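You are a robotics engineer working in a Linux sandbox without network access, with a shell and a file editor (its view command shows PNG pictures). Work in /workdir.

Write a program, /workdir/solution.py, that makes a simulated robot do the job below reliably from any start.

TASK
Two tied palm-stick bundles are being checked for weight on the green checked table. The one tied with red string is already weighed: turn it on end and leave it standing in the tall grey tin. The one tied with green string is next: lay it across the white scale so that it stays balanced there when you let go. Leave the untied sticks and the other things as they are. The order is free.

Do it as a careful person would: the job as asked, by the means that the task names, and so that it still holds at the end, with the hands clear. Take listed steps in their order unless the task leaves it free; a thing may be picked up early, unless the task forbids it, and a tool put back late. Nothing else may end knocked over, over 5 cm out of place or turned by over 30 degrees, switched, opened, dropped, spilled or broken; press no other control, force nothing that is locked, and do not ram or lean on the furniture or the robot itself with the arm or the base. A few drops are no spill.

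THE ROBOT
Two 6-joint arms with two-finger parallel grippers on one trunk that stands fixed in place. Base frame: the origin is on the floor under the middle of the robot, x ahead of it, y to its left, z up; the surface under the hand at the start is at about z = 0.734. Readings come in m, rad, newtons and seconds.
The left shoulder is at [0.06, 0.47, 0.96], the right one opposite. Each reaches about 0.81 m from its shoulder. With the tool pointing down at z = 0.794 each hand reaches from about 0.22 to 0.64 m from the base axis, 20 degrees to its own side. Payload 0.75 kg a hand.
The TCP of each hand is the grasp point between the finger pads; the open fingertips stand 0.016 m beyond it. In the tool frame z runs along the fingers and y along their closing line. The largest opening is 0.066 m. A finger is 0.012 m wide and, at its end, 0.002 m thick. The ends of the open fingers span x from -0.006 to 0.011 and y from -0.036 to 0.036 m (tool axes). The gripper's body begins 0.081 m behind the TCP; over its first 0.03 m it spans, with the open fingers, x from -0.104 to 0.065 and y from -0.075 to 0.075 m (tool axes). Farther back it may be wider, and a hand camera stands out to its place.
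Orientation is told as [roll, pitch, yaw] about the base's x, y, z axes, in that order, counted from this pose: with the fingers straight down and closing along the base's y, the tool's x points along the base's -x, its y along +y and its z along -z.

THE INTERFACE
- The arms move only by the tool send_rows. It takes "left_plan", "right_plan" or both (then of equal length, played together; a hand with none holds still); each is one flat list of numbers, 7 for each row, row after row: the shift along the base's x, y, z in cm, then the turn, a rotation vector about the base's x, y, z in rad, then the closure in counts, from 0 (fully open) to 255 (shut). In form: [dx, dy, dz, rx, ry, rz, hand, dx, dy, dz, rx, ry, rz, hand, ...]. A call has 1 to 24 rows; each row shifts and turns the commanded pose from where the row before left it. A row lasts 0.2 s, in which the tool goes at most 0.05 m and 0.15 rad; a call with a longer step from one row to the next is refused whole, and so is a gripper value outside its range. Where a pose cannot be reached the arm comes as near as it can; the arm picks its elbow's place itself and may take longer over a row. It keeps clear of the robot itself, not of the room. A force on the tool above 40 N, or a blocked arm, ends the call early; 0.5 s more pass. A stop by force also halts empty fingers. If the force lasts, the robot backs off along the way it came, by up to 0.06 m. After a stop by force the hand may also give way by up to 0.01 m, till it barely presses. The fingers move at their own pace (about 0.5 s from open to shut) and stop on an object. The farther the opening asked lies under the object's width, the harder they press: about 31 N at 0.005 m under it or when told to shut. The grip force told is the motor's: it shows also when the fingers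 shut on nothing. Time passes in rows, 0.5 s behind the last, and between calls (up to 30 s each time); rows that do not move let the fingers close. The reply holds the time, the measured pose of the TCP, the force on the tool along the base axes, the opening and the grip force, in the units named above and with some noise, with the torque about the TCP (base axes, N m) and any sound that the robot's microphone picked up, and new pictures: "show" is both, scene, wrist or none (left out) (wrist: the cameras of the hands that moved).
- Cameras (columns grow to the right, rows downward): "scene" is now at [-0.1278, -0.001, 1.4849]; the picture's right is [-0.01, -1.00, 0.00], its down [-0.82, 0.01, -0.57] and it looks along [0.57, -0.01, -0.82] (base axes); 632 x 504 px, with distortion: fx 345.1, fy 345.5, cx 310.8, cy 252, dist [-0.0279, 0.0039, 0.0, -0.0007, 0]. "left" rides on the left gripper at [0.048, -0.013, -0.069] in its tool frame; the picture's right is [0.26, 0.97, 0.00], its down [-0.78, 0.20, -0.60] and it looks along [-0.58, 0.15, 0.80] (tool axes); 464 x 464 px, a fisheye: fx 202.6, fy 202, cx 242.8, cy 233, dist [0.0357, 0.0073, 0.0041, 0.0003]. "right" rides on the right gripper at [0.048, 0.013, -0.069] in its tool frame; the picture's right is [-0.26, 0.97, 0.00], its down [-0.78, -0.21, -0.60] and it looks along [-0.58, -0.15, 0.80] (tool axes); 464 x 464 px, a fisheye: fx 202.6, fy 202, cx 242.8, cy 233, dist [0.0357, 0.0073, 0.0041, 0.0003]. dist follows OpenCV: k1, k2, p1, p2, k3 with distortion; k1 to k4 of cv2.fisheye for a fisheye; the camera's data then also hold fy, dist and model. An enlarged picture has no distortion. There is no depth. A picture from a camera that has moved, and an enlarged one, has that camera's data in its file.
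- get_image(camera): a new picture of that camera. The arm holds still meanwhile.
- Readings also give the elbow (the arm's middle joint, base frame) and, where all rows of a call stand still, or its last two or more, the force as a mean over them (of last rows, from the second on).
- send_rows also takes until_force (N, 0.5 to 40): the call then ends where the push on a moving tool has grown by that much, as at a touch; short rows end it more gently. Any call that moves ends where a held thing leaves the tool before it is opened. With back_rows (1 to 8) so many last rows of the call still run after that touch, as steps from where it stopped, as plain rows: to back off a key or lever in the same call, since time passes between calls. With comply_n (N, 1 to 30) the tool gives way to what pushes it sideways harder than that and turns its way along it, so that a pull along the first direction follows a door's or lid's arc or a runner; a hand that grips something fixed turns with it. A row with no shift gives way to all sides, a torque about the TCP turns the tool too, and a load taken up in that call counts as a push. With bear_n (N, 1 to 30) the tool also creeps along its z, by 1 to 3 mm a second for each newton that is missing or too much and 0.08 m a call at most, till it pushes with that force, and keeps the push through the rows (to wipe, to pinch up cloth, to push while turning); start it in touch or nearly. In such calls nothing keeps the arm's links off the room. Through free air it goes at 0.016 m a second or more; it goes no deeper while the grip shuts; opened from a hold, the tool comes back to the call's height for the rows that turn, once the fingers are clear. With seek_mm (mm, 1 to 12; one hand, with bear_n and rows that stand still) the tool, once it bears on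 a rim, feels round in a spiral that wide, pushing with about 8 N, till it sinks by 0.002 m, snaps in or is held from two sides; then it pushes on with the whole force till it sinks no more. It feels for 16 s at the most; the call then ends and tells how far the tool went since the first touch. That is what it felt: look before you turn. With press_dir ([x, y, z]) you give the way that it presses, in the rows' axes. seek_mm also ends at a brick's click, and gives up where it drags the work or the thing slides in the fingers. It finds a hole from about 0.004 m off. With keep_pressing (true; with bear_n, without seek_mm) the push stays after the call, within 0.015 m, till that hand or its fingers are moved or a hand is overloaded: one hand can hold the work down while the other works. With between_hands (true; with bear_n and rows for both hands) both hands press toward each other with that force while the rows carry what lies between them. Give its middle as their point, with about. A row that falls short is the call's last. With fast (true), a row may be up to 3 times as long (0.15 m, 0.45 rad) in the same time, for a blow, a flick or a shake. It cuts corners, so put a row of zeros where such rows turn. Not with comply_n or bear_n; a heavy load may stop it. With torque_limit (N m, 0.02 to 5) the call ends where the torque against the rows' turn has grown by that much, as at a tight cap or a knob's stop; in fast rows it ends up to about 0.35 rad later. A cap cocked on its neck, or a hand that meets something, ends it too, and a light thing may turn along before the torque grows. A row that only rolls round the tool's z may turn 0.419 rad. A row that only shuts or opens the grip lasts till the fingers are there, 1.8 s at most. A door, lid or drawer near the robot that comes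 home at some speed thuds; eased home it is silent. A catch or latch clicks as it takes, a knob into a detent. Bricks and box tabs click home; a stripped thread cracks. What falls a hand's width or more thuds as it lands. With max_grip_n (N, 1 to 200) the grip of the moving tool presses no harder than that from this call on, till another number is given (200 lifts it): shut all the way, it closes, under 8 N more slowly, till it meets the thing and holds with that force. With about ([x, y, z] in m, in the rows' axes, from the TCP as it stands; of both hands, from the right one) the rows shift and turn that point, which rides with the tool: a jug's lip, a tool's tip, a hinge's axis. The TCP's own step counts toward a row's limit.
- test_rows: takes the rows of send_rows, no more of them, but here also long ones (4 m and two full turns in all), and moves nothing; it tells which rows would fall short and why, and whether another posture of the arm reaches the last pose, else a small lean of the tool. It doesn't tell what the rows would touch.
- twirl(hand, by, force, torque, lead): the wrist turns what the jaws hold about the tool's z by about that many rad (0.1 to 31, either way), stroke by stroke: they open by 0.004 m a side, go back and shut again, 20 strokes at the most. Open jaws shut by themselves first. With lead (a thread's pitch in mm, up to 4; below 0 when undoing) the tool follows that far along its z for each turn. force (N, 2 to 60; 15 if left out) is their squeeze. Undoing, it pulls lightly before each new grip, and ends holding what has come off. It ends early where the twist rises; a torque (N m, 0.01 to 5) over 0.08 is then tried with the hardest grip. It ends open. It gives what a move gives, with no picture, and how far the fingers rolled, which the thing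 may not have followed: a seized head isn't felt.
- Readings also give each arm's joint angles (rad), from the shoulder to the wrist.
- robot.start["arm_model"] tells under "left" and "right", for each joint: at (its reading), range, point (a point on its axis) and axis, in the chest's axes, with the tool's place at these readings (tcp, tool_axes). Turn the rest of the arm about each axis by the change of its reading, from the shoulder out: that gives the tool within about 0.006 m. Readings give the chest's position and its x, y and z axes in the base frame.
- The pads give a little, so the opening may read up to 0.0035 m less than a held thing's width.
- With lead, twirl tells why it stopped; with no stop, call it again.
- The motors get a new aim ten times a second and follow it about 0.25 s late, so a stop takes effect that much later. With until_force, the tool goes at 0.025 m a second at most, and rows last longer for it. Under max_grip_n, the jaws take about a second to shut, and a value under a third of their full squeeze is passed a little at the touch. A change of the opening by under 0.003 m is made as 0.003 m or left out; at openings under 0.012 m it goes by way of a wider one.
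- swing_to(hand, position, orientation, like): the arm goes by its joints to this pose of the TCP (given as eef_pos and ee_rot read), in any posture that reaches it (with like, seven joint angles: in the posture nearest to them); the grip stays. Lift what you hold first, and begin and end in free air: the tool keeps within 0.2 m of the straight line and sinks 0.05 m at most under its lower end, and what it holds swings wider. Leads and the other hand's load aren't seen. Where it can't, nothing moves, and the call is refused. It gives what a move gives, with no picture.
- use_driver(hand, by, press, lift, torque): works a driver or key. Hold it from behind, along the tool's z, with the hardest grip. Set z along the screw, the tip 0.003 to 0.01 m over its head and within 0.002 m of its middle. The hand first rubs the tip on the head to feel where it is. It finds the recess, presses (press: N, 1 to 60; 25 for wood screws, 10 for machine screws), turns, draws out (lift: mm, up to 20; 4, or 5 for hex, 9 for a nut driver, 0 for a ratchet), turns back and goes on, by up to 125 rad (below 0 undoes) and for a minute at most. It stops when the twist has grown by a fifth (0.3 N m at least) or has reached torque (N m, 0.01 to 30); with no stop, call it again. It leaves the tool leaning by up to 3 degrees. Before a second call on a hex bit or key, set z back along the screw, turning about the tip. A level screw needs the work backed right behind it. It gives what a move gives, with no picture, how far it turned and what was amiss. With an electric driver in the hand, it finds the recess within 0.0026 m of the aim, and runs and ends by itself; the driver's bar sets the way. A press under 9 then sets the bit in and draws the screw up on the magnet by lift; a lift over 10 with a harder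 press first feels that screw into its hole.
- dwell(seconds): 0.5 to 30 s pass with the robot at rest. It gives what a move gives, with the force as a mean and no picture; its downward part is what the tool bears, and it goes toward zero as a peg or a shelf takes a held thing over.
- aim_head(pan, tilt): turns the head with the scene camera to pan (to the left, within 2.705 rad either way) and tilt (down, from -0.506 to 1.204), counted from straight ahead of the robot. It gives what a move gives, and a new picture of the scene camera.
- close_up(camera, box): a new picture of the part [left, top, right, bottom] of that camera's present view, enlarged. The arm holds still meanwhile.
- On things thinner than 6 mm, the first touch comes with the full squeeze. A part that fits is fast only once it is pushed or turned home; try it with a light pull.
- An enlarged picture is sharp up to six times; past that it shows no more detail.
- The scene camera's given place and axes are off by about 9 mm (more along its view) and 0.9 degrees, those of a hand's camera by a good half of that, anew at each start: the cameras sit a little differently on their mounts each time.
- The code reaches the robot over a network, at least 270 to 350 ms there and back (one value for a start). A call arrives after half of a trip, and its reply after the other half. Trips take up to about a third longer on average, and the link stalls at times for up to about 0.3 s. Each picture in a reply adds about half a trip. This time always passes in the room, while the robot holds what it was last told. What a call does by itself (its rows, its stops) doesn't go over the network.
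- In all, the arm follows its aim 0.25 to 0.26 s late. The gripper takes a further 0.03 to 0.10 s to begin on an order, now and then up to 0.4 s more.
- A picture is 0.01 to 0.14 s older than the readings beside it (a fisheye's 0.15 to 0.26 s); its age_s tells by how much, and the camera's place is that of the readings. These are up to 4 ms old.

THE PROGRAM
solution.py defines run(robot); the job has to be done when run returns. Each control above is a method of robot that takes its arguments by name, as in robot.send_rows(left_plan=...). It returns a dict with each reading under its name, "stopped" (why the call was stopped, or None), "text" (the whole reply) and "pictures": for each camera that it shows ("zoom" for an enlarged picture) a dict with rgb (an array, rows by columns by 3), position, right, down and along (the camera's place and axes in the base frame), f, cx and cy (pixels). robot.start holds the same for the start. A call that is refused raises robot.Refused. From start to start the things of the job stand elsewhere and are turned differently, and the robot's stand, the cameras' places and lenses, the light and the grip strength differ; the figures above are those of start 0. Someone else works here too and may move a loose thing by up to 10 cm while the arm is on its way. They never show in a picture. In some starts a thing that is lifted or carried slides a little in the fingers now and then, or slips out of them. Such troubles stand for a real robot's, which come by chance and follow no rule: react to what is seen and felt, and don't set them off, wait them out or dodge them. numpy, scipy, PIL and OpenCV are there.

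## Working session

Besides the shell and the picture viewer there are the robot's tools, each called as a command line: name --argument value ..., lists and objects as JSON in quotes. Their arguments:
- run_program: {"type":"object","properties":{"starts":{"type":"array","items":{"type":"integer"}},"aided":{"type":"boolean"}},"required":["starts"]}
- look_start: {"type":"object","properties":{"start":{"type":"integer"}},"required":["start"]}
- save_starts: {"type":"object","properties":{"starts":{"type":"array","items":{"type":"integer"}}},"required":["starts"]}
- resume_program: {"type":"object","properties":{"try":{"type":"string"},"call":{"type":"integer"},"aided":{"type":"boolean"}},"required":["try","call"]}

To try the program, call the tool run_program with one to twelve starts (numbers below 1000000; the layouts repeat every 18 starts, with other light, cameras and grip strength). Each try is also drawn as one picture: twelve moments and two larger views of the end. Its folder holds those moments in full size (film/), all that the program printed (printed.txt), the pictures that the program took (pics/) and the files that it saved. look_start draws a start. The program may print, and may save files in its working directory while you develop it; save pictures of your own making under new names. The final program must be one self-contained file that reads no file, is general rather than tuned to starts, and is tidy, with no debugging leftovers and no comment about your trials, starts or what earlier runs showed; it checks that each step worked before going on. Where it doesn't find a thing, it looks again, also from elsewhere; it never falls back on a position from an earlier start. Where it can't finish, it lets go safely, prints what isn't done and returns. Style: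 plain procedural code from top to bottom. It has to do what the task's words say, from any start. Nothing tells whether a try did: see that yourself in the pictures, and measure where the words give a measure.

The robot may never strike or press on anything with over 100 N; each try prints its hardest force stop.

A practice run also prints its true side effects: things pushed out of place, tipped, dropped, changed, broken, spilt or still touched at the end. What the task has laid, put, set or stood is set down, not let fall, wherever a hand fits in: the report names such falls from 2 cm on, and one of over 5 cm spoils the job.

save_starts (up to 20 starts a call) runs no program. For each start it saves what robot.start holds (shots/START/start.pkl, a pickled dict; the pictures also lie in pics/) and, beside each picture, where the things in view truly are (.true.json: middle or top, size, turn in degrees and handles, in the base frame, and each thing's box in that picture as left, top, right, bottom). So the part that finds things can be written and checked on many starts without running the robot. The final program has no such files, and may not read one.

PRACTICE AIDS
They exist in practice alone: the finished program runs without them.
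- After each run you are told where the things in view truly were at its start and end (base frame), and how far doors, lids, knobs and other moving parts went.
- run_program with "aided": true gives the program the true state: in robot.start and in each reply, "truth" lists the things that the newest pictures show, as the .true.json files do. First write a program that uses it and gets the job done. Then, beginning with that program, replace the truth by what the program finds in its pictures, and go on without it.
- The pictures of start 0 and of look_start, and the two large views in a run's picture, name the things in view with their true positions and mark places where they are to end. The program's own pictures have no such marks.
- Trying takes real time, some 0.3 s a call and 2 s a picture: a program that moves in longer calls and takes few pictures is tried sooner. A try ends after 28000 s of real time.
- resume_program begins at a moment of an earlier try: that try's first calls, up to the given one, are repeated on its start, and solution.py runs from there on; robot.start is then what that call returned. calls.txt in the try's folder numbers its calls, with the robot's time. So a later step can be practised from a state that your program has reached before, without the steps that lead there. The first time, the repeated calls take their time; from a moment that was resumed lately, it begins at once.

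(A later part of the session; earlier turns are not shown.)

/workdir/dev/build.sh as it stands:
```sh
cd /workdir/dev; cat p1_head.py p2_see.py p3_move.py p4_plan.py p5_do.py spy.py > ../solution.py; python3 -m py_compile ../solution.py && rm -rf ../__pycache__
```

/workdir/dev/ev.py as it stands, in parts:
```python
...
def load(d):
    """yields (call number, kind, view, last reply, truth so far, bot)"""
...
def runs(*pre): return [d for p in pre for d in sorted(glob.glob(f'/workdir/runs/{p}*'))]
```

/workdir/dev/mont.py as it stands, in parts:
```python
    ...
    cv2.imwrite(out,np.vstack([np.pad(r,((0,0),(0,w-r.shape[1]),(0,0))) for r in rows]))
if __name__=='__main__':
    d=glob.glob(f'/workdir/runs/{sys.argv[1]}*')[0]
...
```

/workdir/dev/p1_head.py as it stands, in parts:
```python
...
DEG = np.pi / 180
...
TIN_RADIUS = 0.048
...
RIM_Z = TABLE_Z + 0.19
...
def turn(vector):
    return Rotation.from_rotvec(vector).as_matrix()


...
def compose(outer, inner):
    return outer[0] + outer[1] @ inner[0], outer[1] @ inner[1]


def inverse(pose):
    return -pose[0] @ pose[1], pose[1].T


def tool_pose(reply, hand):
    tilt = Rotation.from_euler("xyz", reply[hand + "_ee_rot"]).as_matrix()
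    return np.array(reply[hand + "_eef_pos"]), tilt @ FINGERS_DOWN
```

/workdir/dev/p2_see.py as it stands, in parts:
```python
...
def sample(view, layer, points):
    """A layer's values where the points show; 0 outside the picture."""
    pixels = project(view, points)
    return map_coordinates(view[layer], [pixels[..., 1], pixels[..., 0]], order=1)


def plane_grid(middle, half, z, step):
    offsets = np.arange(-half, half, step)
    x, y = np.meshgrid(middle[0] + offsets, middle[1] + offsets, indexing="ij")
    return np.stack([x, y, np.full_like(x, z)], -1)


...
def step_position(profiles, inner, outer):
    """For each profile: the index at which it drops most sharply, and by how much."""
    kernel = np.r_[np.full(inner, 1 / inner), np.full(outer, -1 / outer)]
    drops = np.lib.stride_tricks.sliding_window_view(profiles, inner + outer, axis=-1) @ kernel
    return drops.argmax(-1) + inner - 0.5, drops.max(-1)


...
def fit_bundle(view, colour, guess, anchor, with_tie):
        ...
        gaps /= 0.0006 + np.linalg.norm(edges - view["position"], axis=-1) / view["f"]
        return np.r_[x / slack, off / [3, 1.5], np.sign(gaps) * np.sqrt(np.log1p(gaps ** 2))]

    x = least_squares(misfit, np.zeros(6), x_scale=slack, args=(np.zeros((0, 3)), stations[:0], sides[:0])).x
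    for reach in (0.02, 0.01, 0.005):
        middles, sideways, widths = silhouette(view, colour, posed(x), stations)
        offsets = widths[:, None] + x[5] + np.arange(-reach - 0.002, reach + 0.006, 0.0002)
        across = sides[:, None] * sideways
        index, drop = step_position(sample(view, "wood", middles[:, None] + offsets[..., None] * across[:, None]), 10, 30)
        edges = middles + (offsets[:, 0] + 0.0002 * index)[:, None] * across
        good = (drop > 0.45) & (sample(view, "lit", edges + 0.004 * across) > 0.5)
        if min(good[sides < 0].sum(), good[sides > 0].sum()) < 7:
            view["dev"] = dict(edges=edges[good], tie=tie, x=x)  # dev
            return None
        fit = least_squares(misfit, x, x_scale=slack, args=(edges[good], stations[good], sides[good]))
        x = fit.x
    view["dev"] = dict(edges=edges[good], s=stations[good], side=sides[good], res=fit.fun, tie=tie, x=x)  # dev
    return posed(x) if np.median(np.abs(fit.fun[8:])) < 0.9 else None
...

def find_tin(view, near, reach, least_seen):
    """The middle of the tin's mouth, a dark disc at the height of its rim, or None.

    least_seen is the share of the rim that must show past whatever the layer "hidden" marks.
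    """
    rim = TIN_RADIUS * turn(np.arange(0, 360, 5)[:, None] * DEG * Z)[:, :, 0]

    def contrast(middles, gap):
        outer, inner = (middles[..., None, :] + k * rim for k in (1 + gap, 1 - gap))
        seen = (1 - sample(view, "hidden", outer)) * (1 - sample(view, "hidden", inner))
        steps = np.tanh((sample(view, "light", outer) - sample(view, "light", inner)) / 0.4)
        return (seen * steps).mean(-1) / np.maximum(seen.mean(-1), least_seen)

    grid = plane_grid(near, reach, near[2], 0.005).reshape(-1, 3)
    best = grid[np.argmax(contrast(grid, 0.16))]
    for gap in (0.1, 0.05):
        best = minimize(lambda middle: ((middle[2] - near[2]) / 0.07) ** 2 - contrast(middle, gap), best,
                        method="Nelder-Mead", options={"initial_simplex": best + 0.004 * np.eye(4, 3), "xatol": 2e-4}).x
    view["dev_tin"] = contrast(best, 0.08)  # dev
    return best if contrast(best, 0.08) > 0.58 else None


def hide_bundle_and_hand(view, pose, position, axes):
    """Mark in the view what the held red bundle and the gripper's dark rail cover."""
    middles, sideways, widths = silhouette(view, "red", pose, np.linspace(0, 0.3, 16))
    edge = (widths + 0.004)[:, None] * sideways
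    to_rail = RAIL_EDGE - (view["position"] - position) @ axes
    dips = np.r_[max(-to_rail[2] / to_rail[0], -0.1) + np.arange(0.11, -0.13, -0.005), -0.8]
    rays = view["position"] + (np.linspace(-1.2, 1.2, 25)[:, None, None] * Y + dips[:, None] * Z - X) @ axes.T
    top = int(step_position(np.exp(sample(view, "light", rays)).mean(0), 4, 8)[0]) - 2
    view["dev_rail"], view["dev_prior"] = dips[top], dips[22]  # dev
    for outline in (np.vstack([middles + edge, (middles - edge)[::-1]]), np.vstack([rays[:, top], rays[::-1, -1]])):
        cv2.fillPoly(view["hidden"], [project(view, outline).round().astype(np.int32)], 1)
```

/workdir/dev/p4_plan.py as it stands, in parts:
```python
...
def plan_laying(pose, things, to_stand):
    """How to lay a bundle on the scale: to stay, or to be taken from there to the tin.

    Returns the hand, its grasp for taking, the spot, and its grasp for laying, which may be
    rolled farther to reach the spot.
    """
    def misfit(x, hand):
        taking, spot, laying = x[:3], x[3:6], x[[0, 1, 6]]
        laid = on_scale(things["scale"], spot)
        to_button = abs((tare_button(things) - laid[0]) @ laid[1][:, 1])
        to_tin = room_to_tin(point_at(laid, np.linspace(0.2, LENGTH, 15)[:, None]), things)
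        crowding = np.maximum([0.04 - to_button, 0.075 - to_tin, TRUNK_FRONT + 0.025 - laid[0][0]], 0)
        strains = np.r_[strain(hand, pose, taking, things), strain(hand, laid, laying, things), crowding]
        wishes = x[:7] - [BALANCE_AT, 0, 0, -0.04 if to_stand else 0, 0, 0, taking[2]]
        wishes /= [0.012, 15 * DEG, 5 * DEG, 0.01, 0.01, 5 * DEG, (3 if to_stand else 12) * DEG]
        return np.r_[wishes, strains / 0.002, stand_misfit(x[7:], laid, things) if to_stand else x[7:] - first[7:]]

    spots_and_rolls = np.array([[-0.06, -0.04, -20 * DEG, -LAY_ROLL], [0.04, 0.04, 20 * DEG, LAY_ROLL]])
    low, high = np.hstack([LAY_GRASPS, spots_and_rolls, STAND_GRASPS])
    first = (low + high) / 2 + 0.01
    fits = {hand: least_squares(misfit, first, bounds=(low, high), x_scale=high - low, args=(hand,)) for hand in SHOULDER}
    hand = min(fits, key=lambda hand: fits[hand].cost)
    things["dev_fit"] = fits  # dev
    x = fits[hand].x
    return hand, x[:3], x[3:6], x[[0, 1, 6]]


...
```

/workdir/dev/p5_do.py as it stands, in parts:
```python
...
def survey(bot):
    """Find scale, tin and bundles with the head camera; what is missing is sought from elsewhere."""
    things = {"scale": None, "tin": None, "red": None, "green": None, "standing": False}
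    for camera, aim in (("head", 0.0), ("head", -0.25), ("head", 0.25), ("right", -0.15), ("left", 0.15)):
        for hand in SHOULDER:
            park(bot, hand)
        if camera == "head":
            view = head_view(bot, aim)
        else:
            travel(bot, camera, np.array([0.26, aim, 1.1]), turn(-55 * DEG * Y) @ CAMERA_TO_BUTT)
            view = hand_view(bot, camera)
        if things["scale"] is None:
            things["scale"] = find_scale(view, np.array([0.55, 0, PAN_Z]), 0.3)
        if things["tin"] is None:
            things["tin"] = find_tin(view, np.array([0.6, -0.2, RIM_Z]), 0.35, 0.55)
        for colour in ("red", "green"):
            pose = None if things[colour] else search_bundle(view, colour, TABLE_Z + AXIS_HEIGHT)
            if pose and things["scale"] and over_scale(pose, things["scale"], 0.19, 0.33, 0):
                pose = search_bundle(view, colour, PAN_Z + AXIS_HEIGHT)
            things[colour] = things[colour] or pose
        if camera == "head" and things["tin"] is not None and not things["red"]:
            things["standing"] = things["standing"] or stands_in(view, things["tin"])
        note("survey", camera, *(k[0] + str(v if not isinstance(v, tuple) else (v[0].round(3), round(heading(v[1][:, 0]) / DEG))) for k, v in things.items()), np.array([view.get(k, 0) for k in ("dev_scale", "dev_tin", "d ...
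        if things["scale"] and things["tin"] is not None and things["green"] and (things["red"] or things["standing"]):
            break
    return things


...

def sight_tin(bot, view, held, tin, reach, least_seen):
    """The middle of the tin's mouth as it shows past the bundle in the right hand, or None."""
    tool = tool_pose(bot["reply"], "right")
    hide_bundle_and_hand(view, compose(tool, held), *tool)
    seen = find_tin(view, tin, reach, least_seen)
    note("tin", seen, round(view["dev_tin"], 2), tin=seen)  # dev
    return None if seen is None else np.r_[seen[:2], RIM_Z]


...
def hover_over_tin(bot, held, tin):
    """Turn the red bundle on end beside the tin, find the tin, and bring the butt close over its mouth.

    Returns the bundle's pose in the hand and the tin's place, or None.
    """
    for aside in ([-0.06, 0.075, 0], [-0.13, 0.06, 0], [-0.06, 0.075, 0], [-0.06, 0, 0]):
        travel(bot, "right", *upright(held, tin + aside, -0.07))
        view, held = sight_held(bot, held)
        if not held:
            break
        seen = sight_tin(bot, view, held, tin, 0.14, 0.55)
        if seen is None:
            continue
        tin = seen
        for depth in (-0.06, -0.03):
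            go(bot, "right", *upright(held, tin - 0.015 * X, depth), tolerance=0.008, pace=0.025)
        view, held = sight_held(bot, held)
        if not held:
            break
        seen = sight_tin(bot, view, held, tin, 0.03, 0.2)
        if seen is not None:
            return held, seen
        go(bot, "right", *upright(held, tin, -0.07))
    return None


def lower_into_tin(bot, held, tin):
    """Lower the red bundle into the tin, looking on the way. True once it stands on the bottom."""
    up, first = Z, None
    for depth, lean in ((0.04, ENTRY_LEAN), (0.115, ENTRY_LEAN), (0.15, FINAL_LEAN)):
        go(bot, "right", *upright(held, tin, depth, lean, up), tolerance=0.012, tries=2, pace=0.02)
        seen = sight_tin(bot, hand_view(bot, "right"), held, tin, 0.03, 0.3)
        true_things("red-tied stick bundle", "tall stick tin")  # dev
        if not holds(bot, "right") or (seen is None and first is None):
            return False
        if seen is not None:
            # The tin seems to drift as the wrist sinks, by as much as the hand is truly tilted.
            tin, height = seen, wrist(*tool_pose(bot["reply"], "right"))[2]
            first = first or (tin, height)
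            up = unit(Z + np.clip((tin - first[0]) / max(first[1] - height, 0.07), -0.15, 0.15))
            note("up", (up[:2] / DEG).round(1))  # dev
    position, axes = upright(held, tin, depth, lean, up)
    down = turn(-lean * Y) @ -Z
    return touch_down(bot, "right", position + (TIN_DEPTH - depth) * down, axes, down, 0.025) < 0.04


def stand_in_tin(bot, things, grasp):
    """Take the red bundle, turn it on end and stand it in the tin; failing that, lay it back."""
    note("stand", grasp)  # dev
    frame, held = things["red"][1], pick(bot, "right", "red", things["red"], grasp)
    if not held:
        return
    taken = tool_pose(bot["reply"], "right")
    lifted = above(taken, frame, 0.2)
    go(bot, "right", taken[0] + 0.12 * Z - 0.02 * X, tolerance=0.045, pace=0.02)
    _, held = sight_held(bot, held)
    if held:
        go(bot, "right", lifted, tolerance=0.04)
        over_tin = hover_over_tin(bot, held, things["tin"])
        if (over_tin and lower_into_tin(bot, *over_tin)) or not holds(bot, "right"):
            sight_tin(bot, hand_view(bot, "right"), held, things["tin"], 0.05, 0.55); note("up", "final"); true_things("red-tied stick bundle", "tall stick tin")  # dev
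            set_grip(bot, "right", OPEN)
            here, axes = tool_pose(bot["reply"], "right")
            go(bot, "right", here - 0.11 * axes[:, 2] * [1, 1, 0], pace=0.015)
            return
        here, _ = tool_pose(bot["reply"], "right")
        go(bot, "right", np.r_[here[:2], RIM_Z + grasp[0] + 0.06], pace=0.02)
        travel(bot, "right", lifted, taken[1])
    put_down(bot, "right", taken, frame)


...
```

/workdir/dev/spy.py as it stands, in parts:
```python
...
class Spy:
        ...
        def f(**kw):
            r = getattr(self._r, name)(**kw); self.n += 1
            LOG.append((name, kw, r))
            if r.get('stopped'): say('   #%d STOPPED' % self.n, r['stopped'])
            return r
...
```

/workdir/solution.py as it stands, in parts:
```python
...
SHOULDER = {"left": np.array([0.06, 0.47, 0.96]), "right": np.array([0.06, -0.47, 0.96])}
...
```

```bash
cd /workdir/dev; cp p2_see.py p2_see.bak5; cp p5_do.py p5_do.bak5
python3 - <<'E'
import re
s=open('p2_see.py').read()
old=s[s.index("def find_tin("):s.index("def hide_bundle_and_hand")]
new='''def find_tin(view, near, reach):
    """The middle of the tin's mouth, a dark disc at the height of its rim, or None."""
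    rim = TIN_RADIUS * turn(np.arange(0, 360, 5)[:, None] * DEG * Z)[:, :, 0]

    def shown(middles, gap):
        """Points just outside and inside the rim, and which pairs of them nothing hides."""
        outer, inner = (middles[..., None, :] + k * rim for k in (1 + gap, 1 - gap))
        return outer, inner, (1 - sample(view, "hidden", outer)) * (1 - sample(view, "hidden", inner))

    # A short arc alone must not outscore the share of the rim that ought to show.
    due = np.clip(shown(near, 0.08)[2].mean(), 0.2, 0.55)

    def contrast(middles, gap):
        outer, inner, seen = shown(middles, gap)
        steps = np.tanh((sample(view, "light", outer) - sample(view, "light", inner)) / 0.4)
        return (seen * steps).mean(-1) / np.maximum(seen.mean(-1), due)

    grid = plane_grid(near, reach, near[2], 0.005).reshape(-1, 3)
    best = grid[np.argmax(contrast(grid, 0.16) - 0.1 * ((grid - near) ** 2).sum(-1) / reach ** 2)]
    for gap in (0.1, 0.05):
        best = minimize(lambda middle: ((middle[2] - near[2]) / 0.07) ** 2 - contrast(middle, gap), best,
                        method="Nelder-Mead", options={"initial_simplex": best + 0.004 * np.eye(4, 3), "xatol": 2e-4}).x
    view["dev_tin"], view["dev_due"] = contrast(best, 0.08), due  # dev
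    return best if contrast(best, 0.08) > 0.58 else None


'''
s=s.replace(old,new); open('p2_see.py','w').write(s)
s=open('p5_do.py').read()
s=s.replace("RIM_Z]), 0.35, 0.55)","RIM_Z]), 0.35)")
s=s.replace("def sight_tin(bot, view, held, tin, reach, least_seen):","def sight_tin(bot, view, held, tin, reach):")
s=s.replace("find_tin(view, tin, reach, least_seen)","find_tin(view, tin, reach)")
s=s.replace("tin, 0.14, 0.55)","tin, 0.14)").replace("tin, 0.03, 0.2)","tin, 0.03)").replace("tin, 0.03, 0.3)","tin, 0.03)").replace('things["tin"], 0.05, 0.55)','things["tin"], 0.05)')
open('p5_do.py','w').write(s)
E
grep -n "find_tin\|sight_tin" p?_*.py; cat ev.py; cat spy.py; ls /workdir/runs* /workdir 2>/dev/null | head -80
```

```text
p2_see.py:238:def find_tin(view, near, reach):
p5_do.py:33:            things["tin"] = find_tin(view, np.array([0.6, -0.2, RIM_Z]), 0.35)
p5_do.py:67:def sight_tin(bot, view, held, tin, reach):
p5_do.py:71:    seen = find_tin(view, tin, reach)
p5_do.py:216:        seen = sight_tin(bot, view, held, tin, 0.14)
p5_do.py:225:        seen = sight_tin(bot, view, held, tin, 0.03)
p5_do.py:237:        seen = sight_tin(bot, hand_view(bot, "right"), held, tin, 0.03)
p5_do.py:266:            sight_tin(bot, hand_view(bot, "right"), held, things["tin"], 0.05); note("up", "final"); true_things("red-tied stick bundle", "tall stick tin")  # dev
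import pickle, glob, time, sys, cam
exec(''.join(open('/workdir/dev/'+f).read() for f in sorted(glob.glob1('/workdir/dev','p[0-9]_*.py'))))
np.set_printoptions(precision=3,suppress=True,linewidth=220)
def load(d):
    """yields (call number, kind, view, last reply, truth so far, bot)"""
    L=pickle.load(open(d+'/log.pkl','rb'))
    class R: start=L[0][2]
    bot=set_up(R); T={}; n=0
    for name,kw,r in L:
        if name=='note': continue
        if name!='start': n+=1
        for t in r.get('truth',[]): T[t['name']]=t
        if 'left_eef_pos' in r: bot['reply']=r
        if name=='close_up':
            p=r['pictures']['zoom']; yield n,'scene',make_view(p,colour_cast(p)),dict(T),bot
        elif name=='get_image' and kw['camera']!='scene':
            h=kw['camera']; p=r['pictures'][h]
            yield n,h,make_view(dict(p,position=p['position']+tool_pose(bot['reply'],h)[1]@bot['camera'][h]),bot['cast'][h]),dict(T),bot
def true_pose(T,colour):
    t=T['red-tied stick bundle' if colour=='red' else 'tied stick bundle']; F=turn((t['yaw']+90)*DEG*Z)
    return np.array(t['centre'])-0.2415*F[:,0],F
def line(im,v,pts,k,col):
    cv2.polylines(im,[(((project(v,pts)+.5)*k-.5)*16).clip(-1e6,1e6).astype(np.int32)],False,col,1,cv2.LINE_AA,4)
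def canvas(v,k): return cv2.resize(v['rgb'],None,fx=k,fy=k,interpolation=cv2.INTER_CUBIC if k>=1 else cv2.INTER_AREA)
def draw_bundle(im,v,pose,k,c='red',dots=True):
    if pose is None: return
    m,sw,w=silhouette(v,c,pose,np.arange(0,0.48,0.01))
    for sd in (-1,1): line(im,v,m+sd*w[:,None]*sw,k,(0,255,255))
    if dots and 'dev' in v:
        for uv in project(v,v['dev']['edges']): cv2.circle(im,tuple(((uv+.5)*k).astype(int)),1,(255,0,255),-1)
        cv2.circle(im,tuple(((v['dev']['tie']+.5)*k).astype(int)),2,(0,0,255),-1)
def draw_tin(im,v,c,k):
    if c is not None: a=np.linspace(0,2*np.pi,60); line(im,v,c+TIN_RADIUS*np.c_[np.cos(a),np.sin(a),0*a],k,(255,255,0))
def draw_scale(im,v,sc,k):
    if sc is None: return
    c=np.array([[1,1],[1,-1],[-1,-1],[-1,1],[1,1]])*SCALE_HALF; pts=np.vstack([np.linspace(a,b,10) for a,b in zip(c,c[1:])])
    line(im,v,sc[0]+np.c_[pts,0*pts[:,0]]@sc[1].T,k,(255,0,0))
def sheet(tiles,cols,out='/tmp/a.png'):
    H=max(t.shape[0] for t in tiles); W=max(t.shape[1] for t in tiles)
    tiles=[np.pad(t,((0,H-t.shape[0]),(0,W-t.shape[1]),(0,0))) for t in tiles]; tiles+=[0*tiles[0]]*(-len(tiles)%cols)
    cam.save(out,np.vstack([np.hstack(tiles[i:i+cols]) for i in range(0,len(tiles),cols)]))
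def label(im,s): cv2.putText(im,s,(4,14),0,0.5,(255,255,0),1); return im
def runs(*pre): return [d for p in pre for d in sorted(glob.glob(f'/workdir/runs/{p}*'))]


import pickle, time, traceback
np.set_printoptions(precision=4, suppress=True, linewidth=220)
LOG = []
TRACE = []
def say(*a): TRACE.append(' '.join(str(x) for x in a))
class Spy:
    def __init__(self, robot):
        self._r = robot; self.start = robot.start; self.Refused = robot.Refused; self.n = 0
        LOG.append(('start', {}, robot.start))
    def __getattr__(self, name):
        def f(**kw):
            r = getattr(self._r, name)(**kw); self.n += 1
            LOG.append((name, kw, r))
            if r.get('stopped'): say('   #%d STOPPED' % self.n, r['stopped'])
            return r
        return f
def note(tag, *a, **kw):
    LOG.append(('note', dict(kw, tag=tag), a)); say('#%d' % sum(l[0] not in ('note', 'start') for l in LOG), tag, *a)
def trace_move(bot, hand, position, axes):
    r = bot['reply']; p, R = tool_pose(r, hand)
    say('   #%d %s t %.1f to' % (bot['robot'].n, hand, r['clock']), np.round(position, 3), 'err', np.round((p - position) * 1000).astype(int),
          '' if axes is None else np.round(turn_between(axes, R) / DEG, 1), 'F', np.round(r[hand + '_ft_force']).astype(int), 'w', r[hand + '_grip_width'],
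          'q', np.round(np.delete(r[hand + '_joint angles'], 2), 2))
def true_things(*names):
    for l in LOG[::-1]:
        if l[0] != 'note' and l[2].get('truth'):
            for t in l[2]['truth']:
                if t['name'] in names: say('      TRUE', t['name'], t['centre'], t['yaw'], t['tilt'], t['foot_top_z'])
            return
_run = run
def run(robot):
    try:
        _run(Spy(robot))
    except Exception:
        print(traceback.format_exc())
    open('trace.txt', 'w').write('\n'.join(TRACE) + '\n')
    pickle.dump(LOG, open('log.pkl', 'wb'))
/workdir:
dev
pics
runs
shots
solution.py
start0

/workdir/runs:
002_start0
003_start0
004_start1
004_start4
005_start1
005_start11
005_start2
005_start4
005_start5
005_start6
006_start0
007_start3
008_start1
008_start15
008_start3
009_start12
009_start2
009_start4
009_start6
010_start10
010_start12
010_start2
010_start4
010_start6
010_start7
011_start4
012_start7
013_start0
013_start11
013_start2
013_start4
014_start21
014_start22
014_start23
014_start26
014_start27
014_start31
014_start32
014_start33
014_start34
014_start35
015_start1021
015_start2042
015_start3063
015_start4084
015_start5105
015_start6126
015_start7147
015_start8168
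016_start10010
016_start11016
016_start12025
016_start13034
016_start14040
016_start7147
016_start9004
017_start23
017_start26
017_start31
017_start32
017_start33
017_start34
018_start21
018_start22
018_start31
018_start34
018_start35
019_start34
```

```bash
cd /workdir/dev; cat > t19.py <<'E'
from ev import *
from multiprocessing import Pool
def one(d):
    L=pickle.load(open(d+'/log.pkl','rb')); N={}; n=0
    for name,kw,r in L:
        if name=='note': N.setdefault(n,[]).append(kw)
        elif name!='start': n+=1
    held=None; tin=None; out=[]; first=True
    try:
      for n,kind,v,T,bot in load(d):
        for kw in N.get(n,[]):
            if kw['tag']=='survey' and kw['tin'] is not None: tin=kw['tin']; first=True
        if kind!='right': continue
        tool=tool_pose(bot['reply'],'right')
        for kw in N.get(n,[]):
            if kw['tag']=='held' and kw['pose']: held=compose(inverse(tool),kw['pose'])
            if kw['tag']=='tin':
                if tin is None: tin=kw['tin']
                if tin is None or held is None: continue
                hide_bundle_and_hand(v,compose(tool,held),*tool)
                s=find_tin(v,tin,0.14 if first else 0.03); first=False
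                out.append('%d:%.2f(%.2f) j%s/o%s'%(n,v['dev_tin'],v['dev_due'],'-' if s is None else round(1000*np.linalg.norm((s-tin)[:2])),'-' if s is None or kw['tin'] is None else round(1000*np.linalg.norm((s-kw['tin'])[:2]))))
                if s is not None: tin=np.r_[s[:2],RIM_Z]
        if len(out)>=(8 if '7147' in d else 5): break
    except Exception as e: out.append(repr(e))
    return d[-13:]+' '+'  '.join(out)
if __name__=='__main__':
    with Pool(4) as p:
        for l in p.imap(one,runs(*sys.argv[1:])): print(l,flush=True)
E
nproc; timeout 560 python3 t19.py 013 014 015 016 018 019
```

```text
2
ns/013_start0 64:0.90(0.55) j23/o0  68:0.99(0.55) j4/o0  70:0.99(0.55) j4/o0  72:1.00(0.55) j3/o0  74:1.00(0.54) j2/o0
s/013_start11 67:0.99(0.55) j14/o0  72:0.99(0.55) j3/o0  75:0.99(0.55) j1/o0  77:1.00(0.55) j1/o0  79:1.00(0.55) j2/o0
ns/013_start2 64:0.90(0.55) j23/o0  68:0.99(0.55) j2/o0  70:0.99(0.55) j10/o0  72:0.99(0.55) j10/o0  74:0.98(0.54) j6/o0
ns/013_start4 99:0.83(0.55) j32/o0  102:0.95(0.45) j9/o0  104:0.97(0.55) j9/o1  106:0.98(0.55) j10/o0  108:0.99(0.55) j5/o0
s/014_start21 109:0.76(0.55) j34/o0  113:0.99(0.55) j5/o0  115:0.99(0.55) j3/o0  117:1.00(0.55) j6/o0  119:1.00(0.54) j6/o0
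s/014_start22 69:0.89(0.55) j27/o0  72:0.89(0.55) j10/o1  74:0.90(0.55) j8/o5  76:0.99(0.55) j10/o0  78:1.00(0.55) j4/o0
s/014_start23 52:0.99(0.55) j6/o0  57:0.99(0.55) j9/o0  59:1.00(0.55) j3/o0  61:1.00(0.55) j3/o0  63:0.96(0.55) j2/o0
s/014_start26 65:0.95(0.55) j23/o0  68:0.98(0.55) j8/o0  71:0.98(0.55) j3/o0  73:0.98(0.55) j2/o0  75:1.00(0.53) j1/o0
s/014_start27 55:0.99(0.55) j15/o0  58:0.99(0.55) j5/o0  60:0.99(0.55) j2/o0  62:1.00(0.55) j4/o0  64:0.96(0.54) j4/o1
s/014_start31 68:0.97(0.55) j20/o0  71:0.98(0.55) j5/o0  73:0.98(0.55) j3/o0  75:0.99(0.55) j3/o0  77:1.00(0.53) j1/o0
s/014_start32 55:0.99(0.55) j3/o0  61:1.00(0.54) j0/o0  63:1.00(0.55) j1/o0  65:1.00(0.55) j2/o0  67:0.99(0.55) j1/o0
s/014_start33 52:0.93(0.55) j23/o0  55:0.98(0.55) j10/o0  58:0.99(0.55) j4/o0  60:0.99(0.55) j1/o0  62:0.98(0.54) j1/o1
s/014_start34 67:0.96(0.55) j19/o0  70:0.99(0.55) j3/o0  72:0.99(0.55) j1/o0  74:0.99(0.55) j1/o0  76:1.00(0.54) j3/o0
s/014_start35 67:1.00(0.55) j13/o0  71:0.99(0.55) j3/o0  73:0.99(0.55) j2/o0  75:0.99(0.55) j1/o0  77:1.00(0.53) j1/o1
015_start1021 69:0.83(0.55) j13/o0  72:0.97(0.55) j9/o0  75:0.98(0.55) j4/o0  77:0.99(0.55) j2/o0  79:1.00(0.53) j2/o0
015_start2042 65:0.92(0.55) j26/o0  68:0.98(0.55) j6/o0  71:0.98(0.55) j4/o0  73:0.99(0.55) j1/o0  75:1.00(0.53) j1/o0
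015_start3063 70:0.79(0.55) j38/o0  73:0.99(0.55) j5/o0  75:0.99(0.55) j3/o0  77:1.00(0.55) j6/o0  79:1.00(0.52) j5/o0
015_start4084 70:0.97(0.55) j12/o0  74:0.96(0.55) j3/o2  76:0.99(0.55) j2/o0  78:1.00(0.55) j0/o0  80:1.00(0.55) j4/o0
015_start5105 65:0.97(0.55) j14/o0  70:0.99(0.55) j1/o0  73:0.99(0.55) j1/o0  75:1.00(0.55) j1/o0  77:1.00(0.54) j2/o0
015_start6126 93:0.49(0.55) j-/o-  95:0.93(0.44) j37/o0  99:0.88(0.46) j8/o4  101:0.94(0.55) j11/o0  104:1.00(0.55) j10/o0
015_start7147 71:0.94(0.55) j21/o1  74:0.98(0.34) j1/o-  77:0.94(0.49) j2/o0  81:0.98(0.30) j3/o-  84:0.98(0.55) j4/o0  88:0.97(0.34) j3/o-  91:0.99(0.47) j2/o5  95:0.98(0.28) j3/o-
015_start8168 68:0.99(0.55) j10/o0  73:1.00(0.48) j2/o0  75:1.00(0.55) j1/o0  77:1.00(0.55) j1/o0  79:1.00(0.55) j0/o0
16_start10010 56:0.92(0.55) j21/o0  60:0.99(0.55) j5/o0  62:0.99(0.55) j8/o0  64:0.99(0.55) j9/o0  66:1.00(0.52) j6/o0
16_start11016 56:0.99(0.55) j19/o0  60:0.99(0.55) j4/o0  62:0.99(0.55) j4/o0  64:1.00(0.55) j2/o0  66:1.00(0.53) j2/o0
16_start12025 68:0.75(0.55) j2/o0  71:0.99(0.55) j2/o0  74:0.99(0.55) j1/o0  76:0.99(0.55) j1/o0  78:1.00(0.54) j1/o0
16_start13034 55:0.89(0.55) j27/o0  58:0.99(0.55) j5/o0  60:0.99(0.55) j9/o0  62:0.99(0.55) j11/o0  64:0.98(0.53) j6/o0
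16_start14040 55:0.98(0.55) j16/o0  59:0.99(0.55) j4/o0  61:0.99(0.55) j3/o0  63:1.00(0.55) j2/o0  65:1.00(0.53) j1/o0
016_start7147 52:0.96(0.55) j11/o0  55:0.98(0.38) j2/o3  58:0.95(0.47) j3/o1  60:0.99(0.55) j2/o0  62:1.00(0.55) j1/o0  67:0.98(0.50) j2/o2
016_start9004 70:0.56(0.55) j-/o-  72:0.61(0.45) j31/o-  74:0.88(0.46) j4/o3  77:0.99(0.33) j5/o0  80:0.98(0.46) j13/o0
s/018_start21 87:0.67(0.55) j18/o0  144:0.77(0.55) j34/o0  148:0.99(0.55) j5/o0  150:0.99(0.55) j3/o0  152:1.00(0.55) j6/o0
s/018_start22 58:0.75(0.55) j32/o0  116:0.90(0.55) j26/o0  119:0.91(0.55) j6/o0  121:0.99(0.55) j8/o0  123:0.99(0.55) j9/o0
s/018_start31 56:0.55(0.55) j-/o-  109:0.98(0.55) j12/o0  113:0.98(0.55) j7/o0  115:0.99(0.55) j3/o0  117:0.99(0.55) j2/o0
s/018_start34 71:0.39(0.55) j-/o-
s/018_start35 70:0.98(0.55) j12/o0  74:0.98(0.37) j56/o0  76:0.53(0.55) j-/o-  78:0.31(0.55) j-/o-  81:0.22(0.55) j-/o-
s/019_start34 89:0.99(0.55) j16/o0  94:0.99(0.55) j3/o0  97:0.99(0.55) j2/o0  99:1.00(0.55) j1/o0  101:0.99(0.55) j3/o28
```

```bash
cd /workdir/dev; cat vw.py; grep -n "tin\|held" /workdir/runs/018_start35/trace.txt | sed -n 1,40p | cut -c1-170; echo; grep -n " tin\|held" /workdir/runs/016_start9004/trace.txt | cut -c1-170
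```

```text
from ev import *
# python3 vw.py RUN COLS SCALE n1 n2 ...   (my call numbers); draws the noted poses
d=runs(sys.argv[1])[0]; want=[int(a) for a in sys.argv[4:]]; k=float(sys.argv[3])
L=pickle.load(open(d+'/log.pkl','rb')); N={}; n=0
for name,kw,r in L:
    if name=='note': N.setdefault(n,[]).append(kw)
    elif name!='start': n+=1
tiles=[]
for n,kind,v,T,bot in load(d):
    if n in want:
        im=canvas(v,k)
        for kw in N.get(n,[]):
            draw_bundle(im,v,kw.get('pose'),k); draw_tin(im,v,kw.get('tin'),k); draw_scale(im,v,kw.get('scale'),k)
        tiles.append(label(im,'%d %s'%(n,kind)))
sheet(tiles,int(sys.argv[2]))
72:#64 held 0.7 s 0.261 pitch 5.7 yaw -0.1
74:      TRUE tall stick tin [0.533, -0.232, 0.835] 85.0 0 [0.74, 0.93]
77:#70 held 0.43 s 0.261 pitch 8.4 yaw -1.3
79:      TRUE tall stick tin [0.533, -0.232, 0.835] 85.0 0 [0.74, 0.93]
80:#70 tin [ 0.5312 -0.2231  0.9315] 0.98
84:#74 held 0.48 s 0.265 pitch 17.6 yaw -1.1
86:      TRUE tall stick tin [0.545, -0.255, 0.844] 86.0 14 [0.735, 0.954]
87:#74 tin [ 0.5605 -0.2712  0.9119] 0.98
89:#76 tin [ 0.592  -0.2649  0.941 ] 0.58
91:      TRUE tall stick tin [0.666, -0.289, 0.791] 58.0 91 [0.739, 0.844]
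94:#78 tin [ 0.6176 -0.2658  0.9258] 0.61
96:      TRUE tall stick tin [0.696, -0.239, 0.79] 58.0 90 [0.725, 0.855]
100:#81 tin [ 0.6525 -0.262   0.9157] 0.64
102:      TRUE tall stick tin [0.696, -0.239, 0.79] 58.0 90 [0.725, 0.855]
105:   #83 STOPPED stopped in row 1 (right hand): the held thing left the tool; the commanded pose is now the measured one
112:#89 tin None 0.21
115:      TRUE tall stick tin [0.711, -0.218, 0.79] -125.0 90 [0.739, 0.841]

70:#66 held 0.99 s 0.246 pitch 18.3 yaw 0.9
74:#70 held 0.92 s 0.250 pitch 17.8 yaw 1.0
75:#70 tin None 0.56
77:#72 held 0.96 s 0.256 pitch 17.9 yaw 0.9
78:#72 tin None 0.5
80:#74 held 0.92 s 0.254 pitch 17.2 yaw 1.3
81:#74 tin [ 0.6481 -0.1356  0.9213] 0.73
84:#77 held 0.93 s 0.251 pitch 17.7 yaw 1.1
85:#77 tin [ 0.653  -0.141   0.9244] 0.99
88:#80 tin [ 0.6598 -0.1519  0.9206] 0.98
91:#82 tin [ 0.6664 -0.1578  0.9205] 1.0
94:#84 tin [ 0.6689 -0.1619  0.919 ] 0.82
101:#90 tin None 0.44
```

```bash
cd /workdir/dev; cat > final.sh <<'E'
cd /workdir/dev; cat p1_head.py p2_see.py p3_move.py p4_plan.py p5_do.py | grep -v '# dev$' > ../solution.py; python3 -m py_compile ../solution.py && rm -rf ../__pycache__
E
sh final.sh; cd ..; wc solution.py; grep -n "note(\|trace_move\|true_things\|dev\|truth\|open(" solution.py; python3 -m pyflakes solution.py 2>&1 | head; awk 'length>120' solution.py | wc -l; awk 'length>120 {print FILENAME": "FNR": "length}' solution.py
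python3 - <<'E'
import ast,re
src=open('/workdir/solution.py').read(); t=ast.parse(src)
names=[n.id for n in ast.walk(t) if isinstance(n,ast.Name) and isinstance(n.ctx,ast.Load)]
for n in t.body:
    if isinstance(n,ast.FunctionDef):
        if n.name not in names and n.name!='run': print('unused fn',n.name)
        loads={m.id for m in ast.walk(n) if isinstance(m,ast.Name) and isinstance(m.ctx,ast.Load)}
        for m in ast.walk(n):
            if isinstance(m,ast.Name) and isinstance(m.ctx,ast.Store) and m.id not in loads and m.id!='_': print('unused local',n.name,m.id)
        for a in n.args.args:
            if a.arg not in loads: print('unused arg',n.name,a.arg)
    elif isinstance(n,ast.Assign):
        for m in ast.walk(n.targets[0]):
            if isinstance(m,ast.Name) and m.id not in names: print('unused const',m.id)
E
```

```text
  871  5452 41248 solution.py
python3.13: No module named pyflakes
2
solution.py: 285: 122
solution.py: 552: 122
```

```bash
cd /workdir/dev; sed -n '285p;552p' ../solution.py; python3 - <<'E'
s=open('p2_see.py').read()
s=s.replace('''        index, drop = step_position(sample(view, "wood", middles[:, None] + offsets[..., None] * across[:, None]), 10, 30)
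''','''        profiles = sample(view, "wood", middles[:, None] + offsets[..., None] * across[:, None])
        index, drop = step_position(profiles, 10, 30)
''')
open('p2_see.py','w').write(s)
s=open('p4_plan.py').read()
s=s.replace('''    fits = {hand: least_squares(misfit, first, bounds=(low, high), x_scale=high - low, args=(hand,)) for hand in SHOULDER}
''','''    fits = {hand: least_squares(misfit, first, bounds=(low, high), x_scale=high - low, args=(hand,))
            for hand in SHOULDER}
''')
open('p4_plan.py','w').write(s)
E
sh final.sh; awk 'length>120' ../solution.py | wc -l; cp ../solution.py final_a.py; sh build.sh
```

```text
        index, drop = step_position(sample(view, "wood", middles[:, None] + offsets[..., None] * across[:, None]), 10, 30)
    fits = {hand: least_squares(misfit, first, bounds=(low, high), x_scale=high - low, args=(hand,)) for hand in SHOULDER}
0
```

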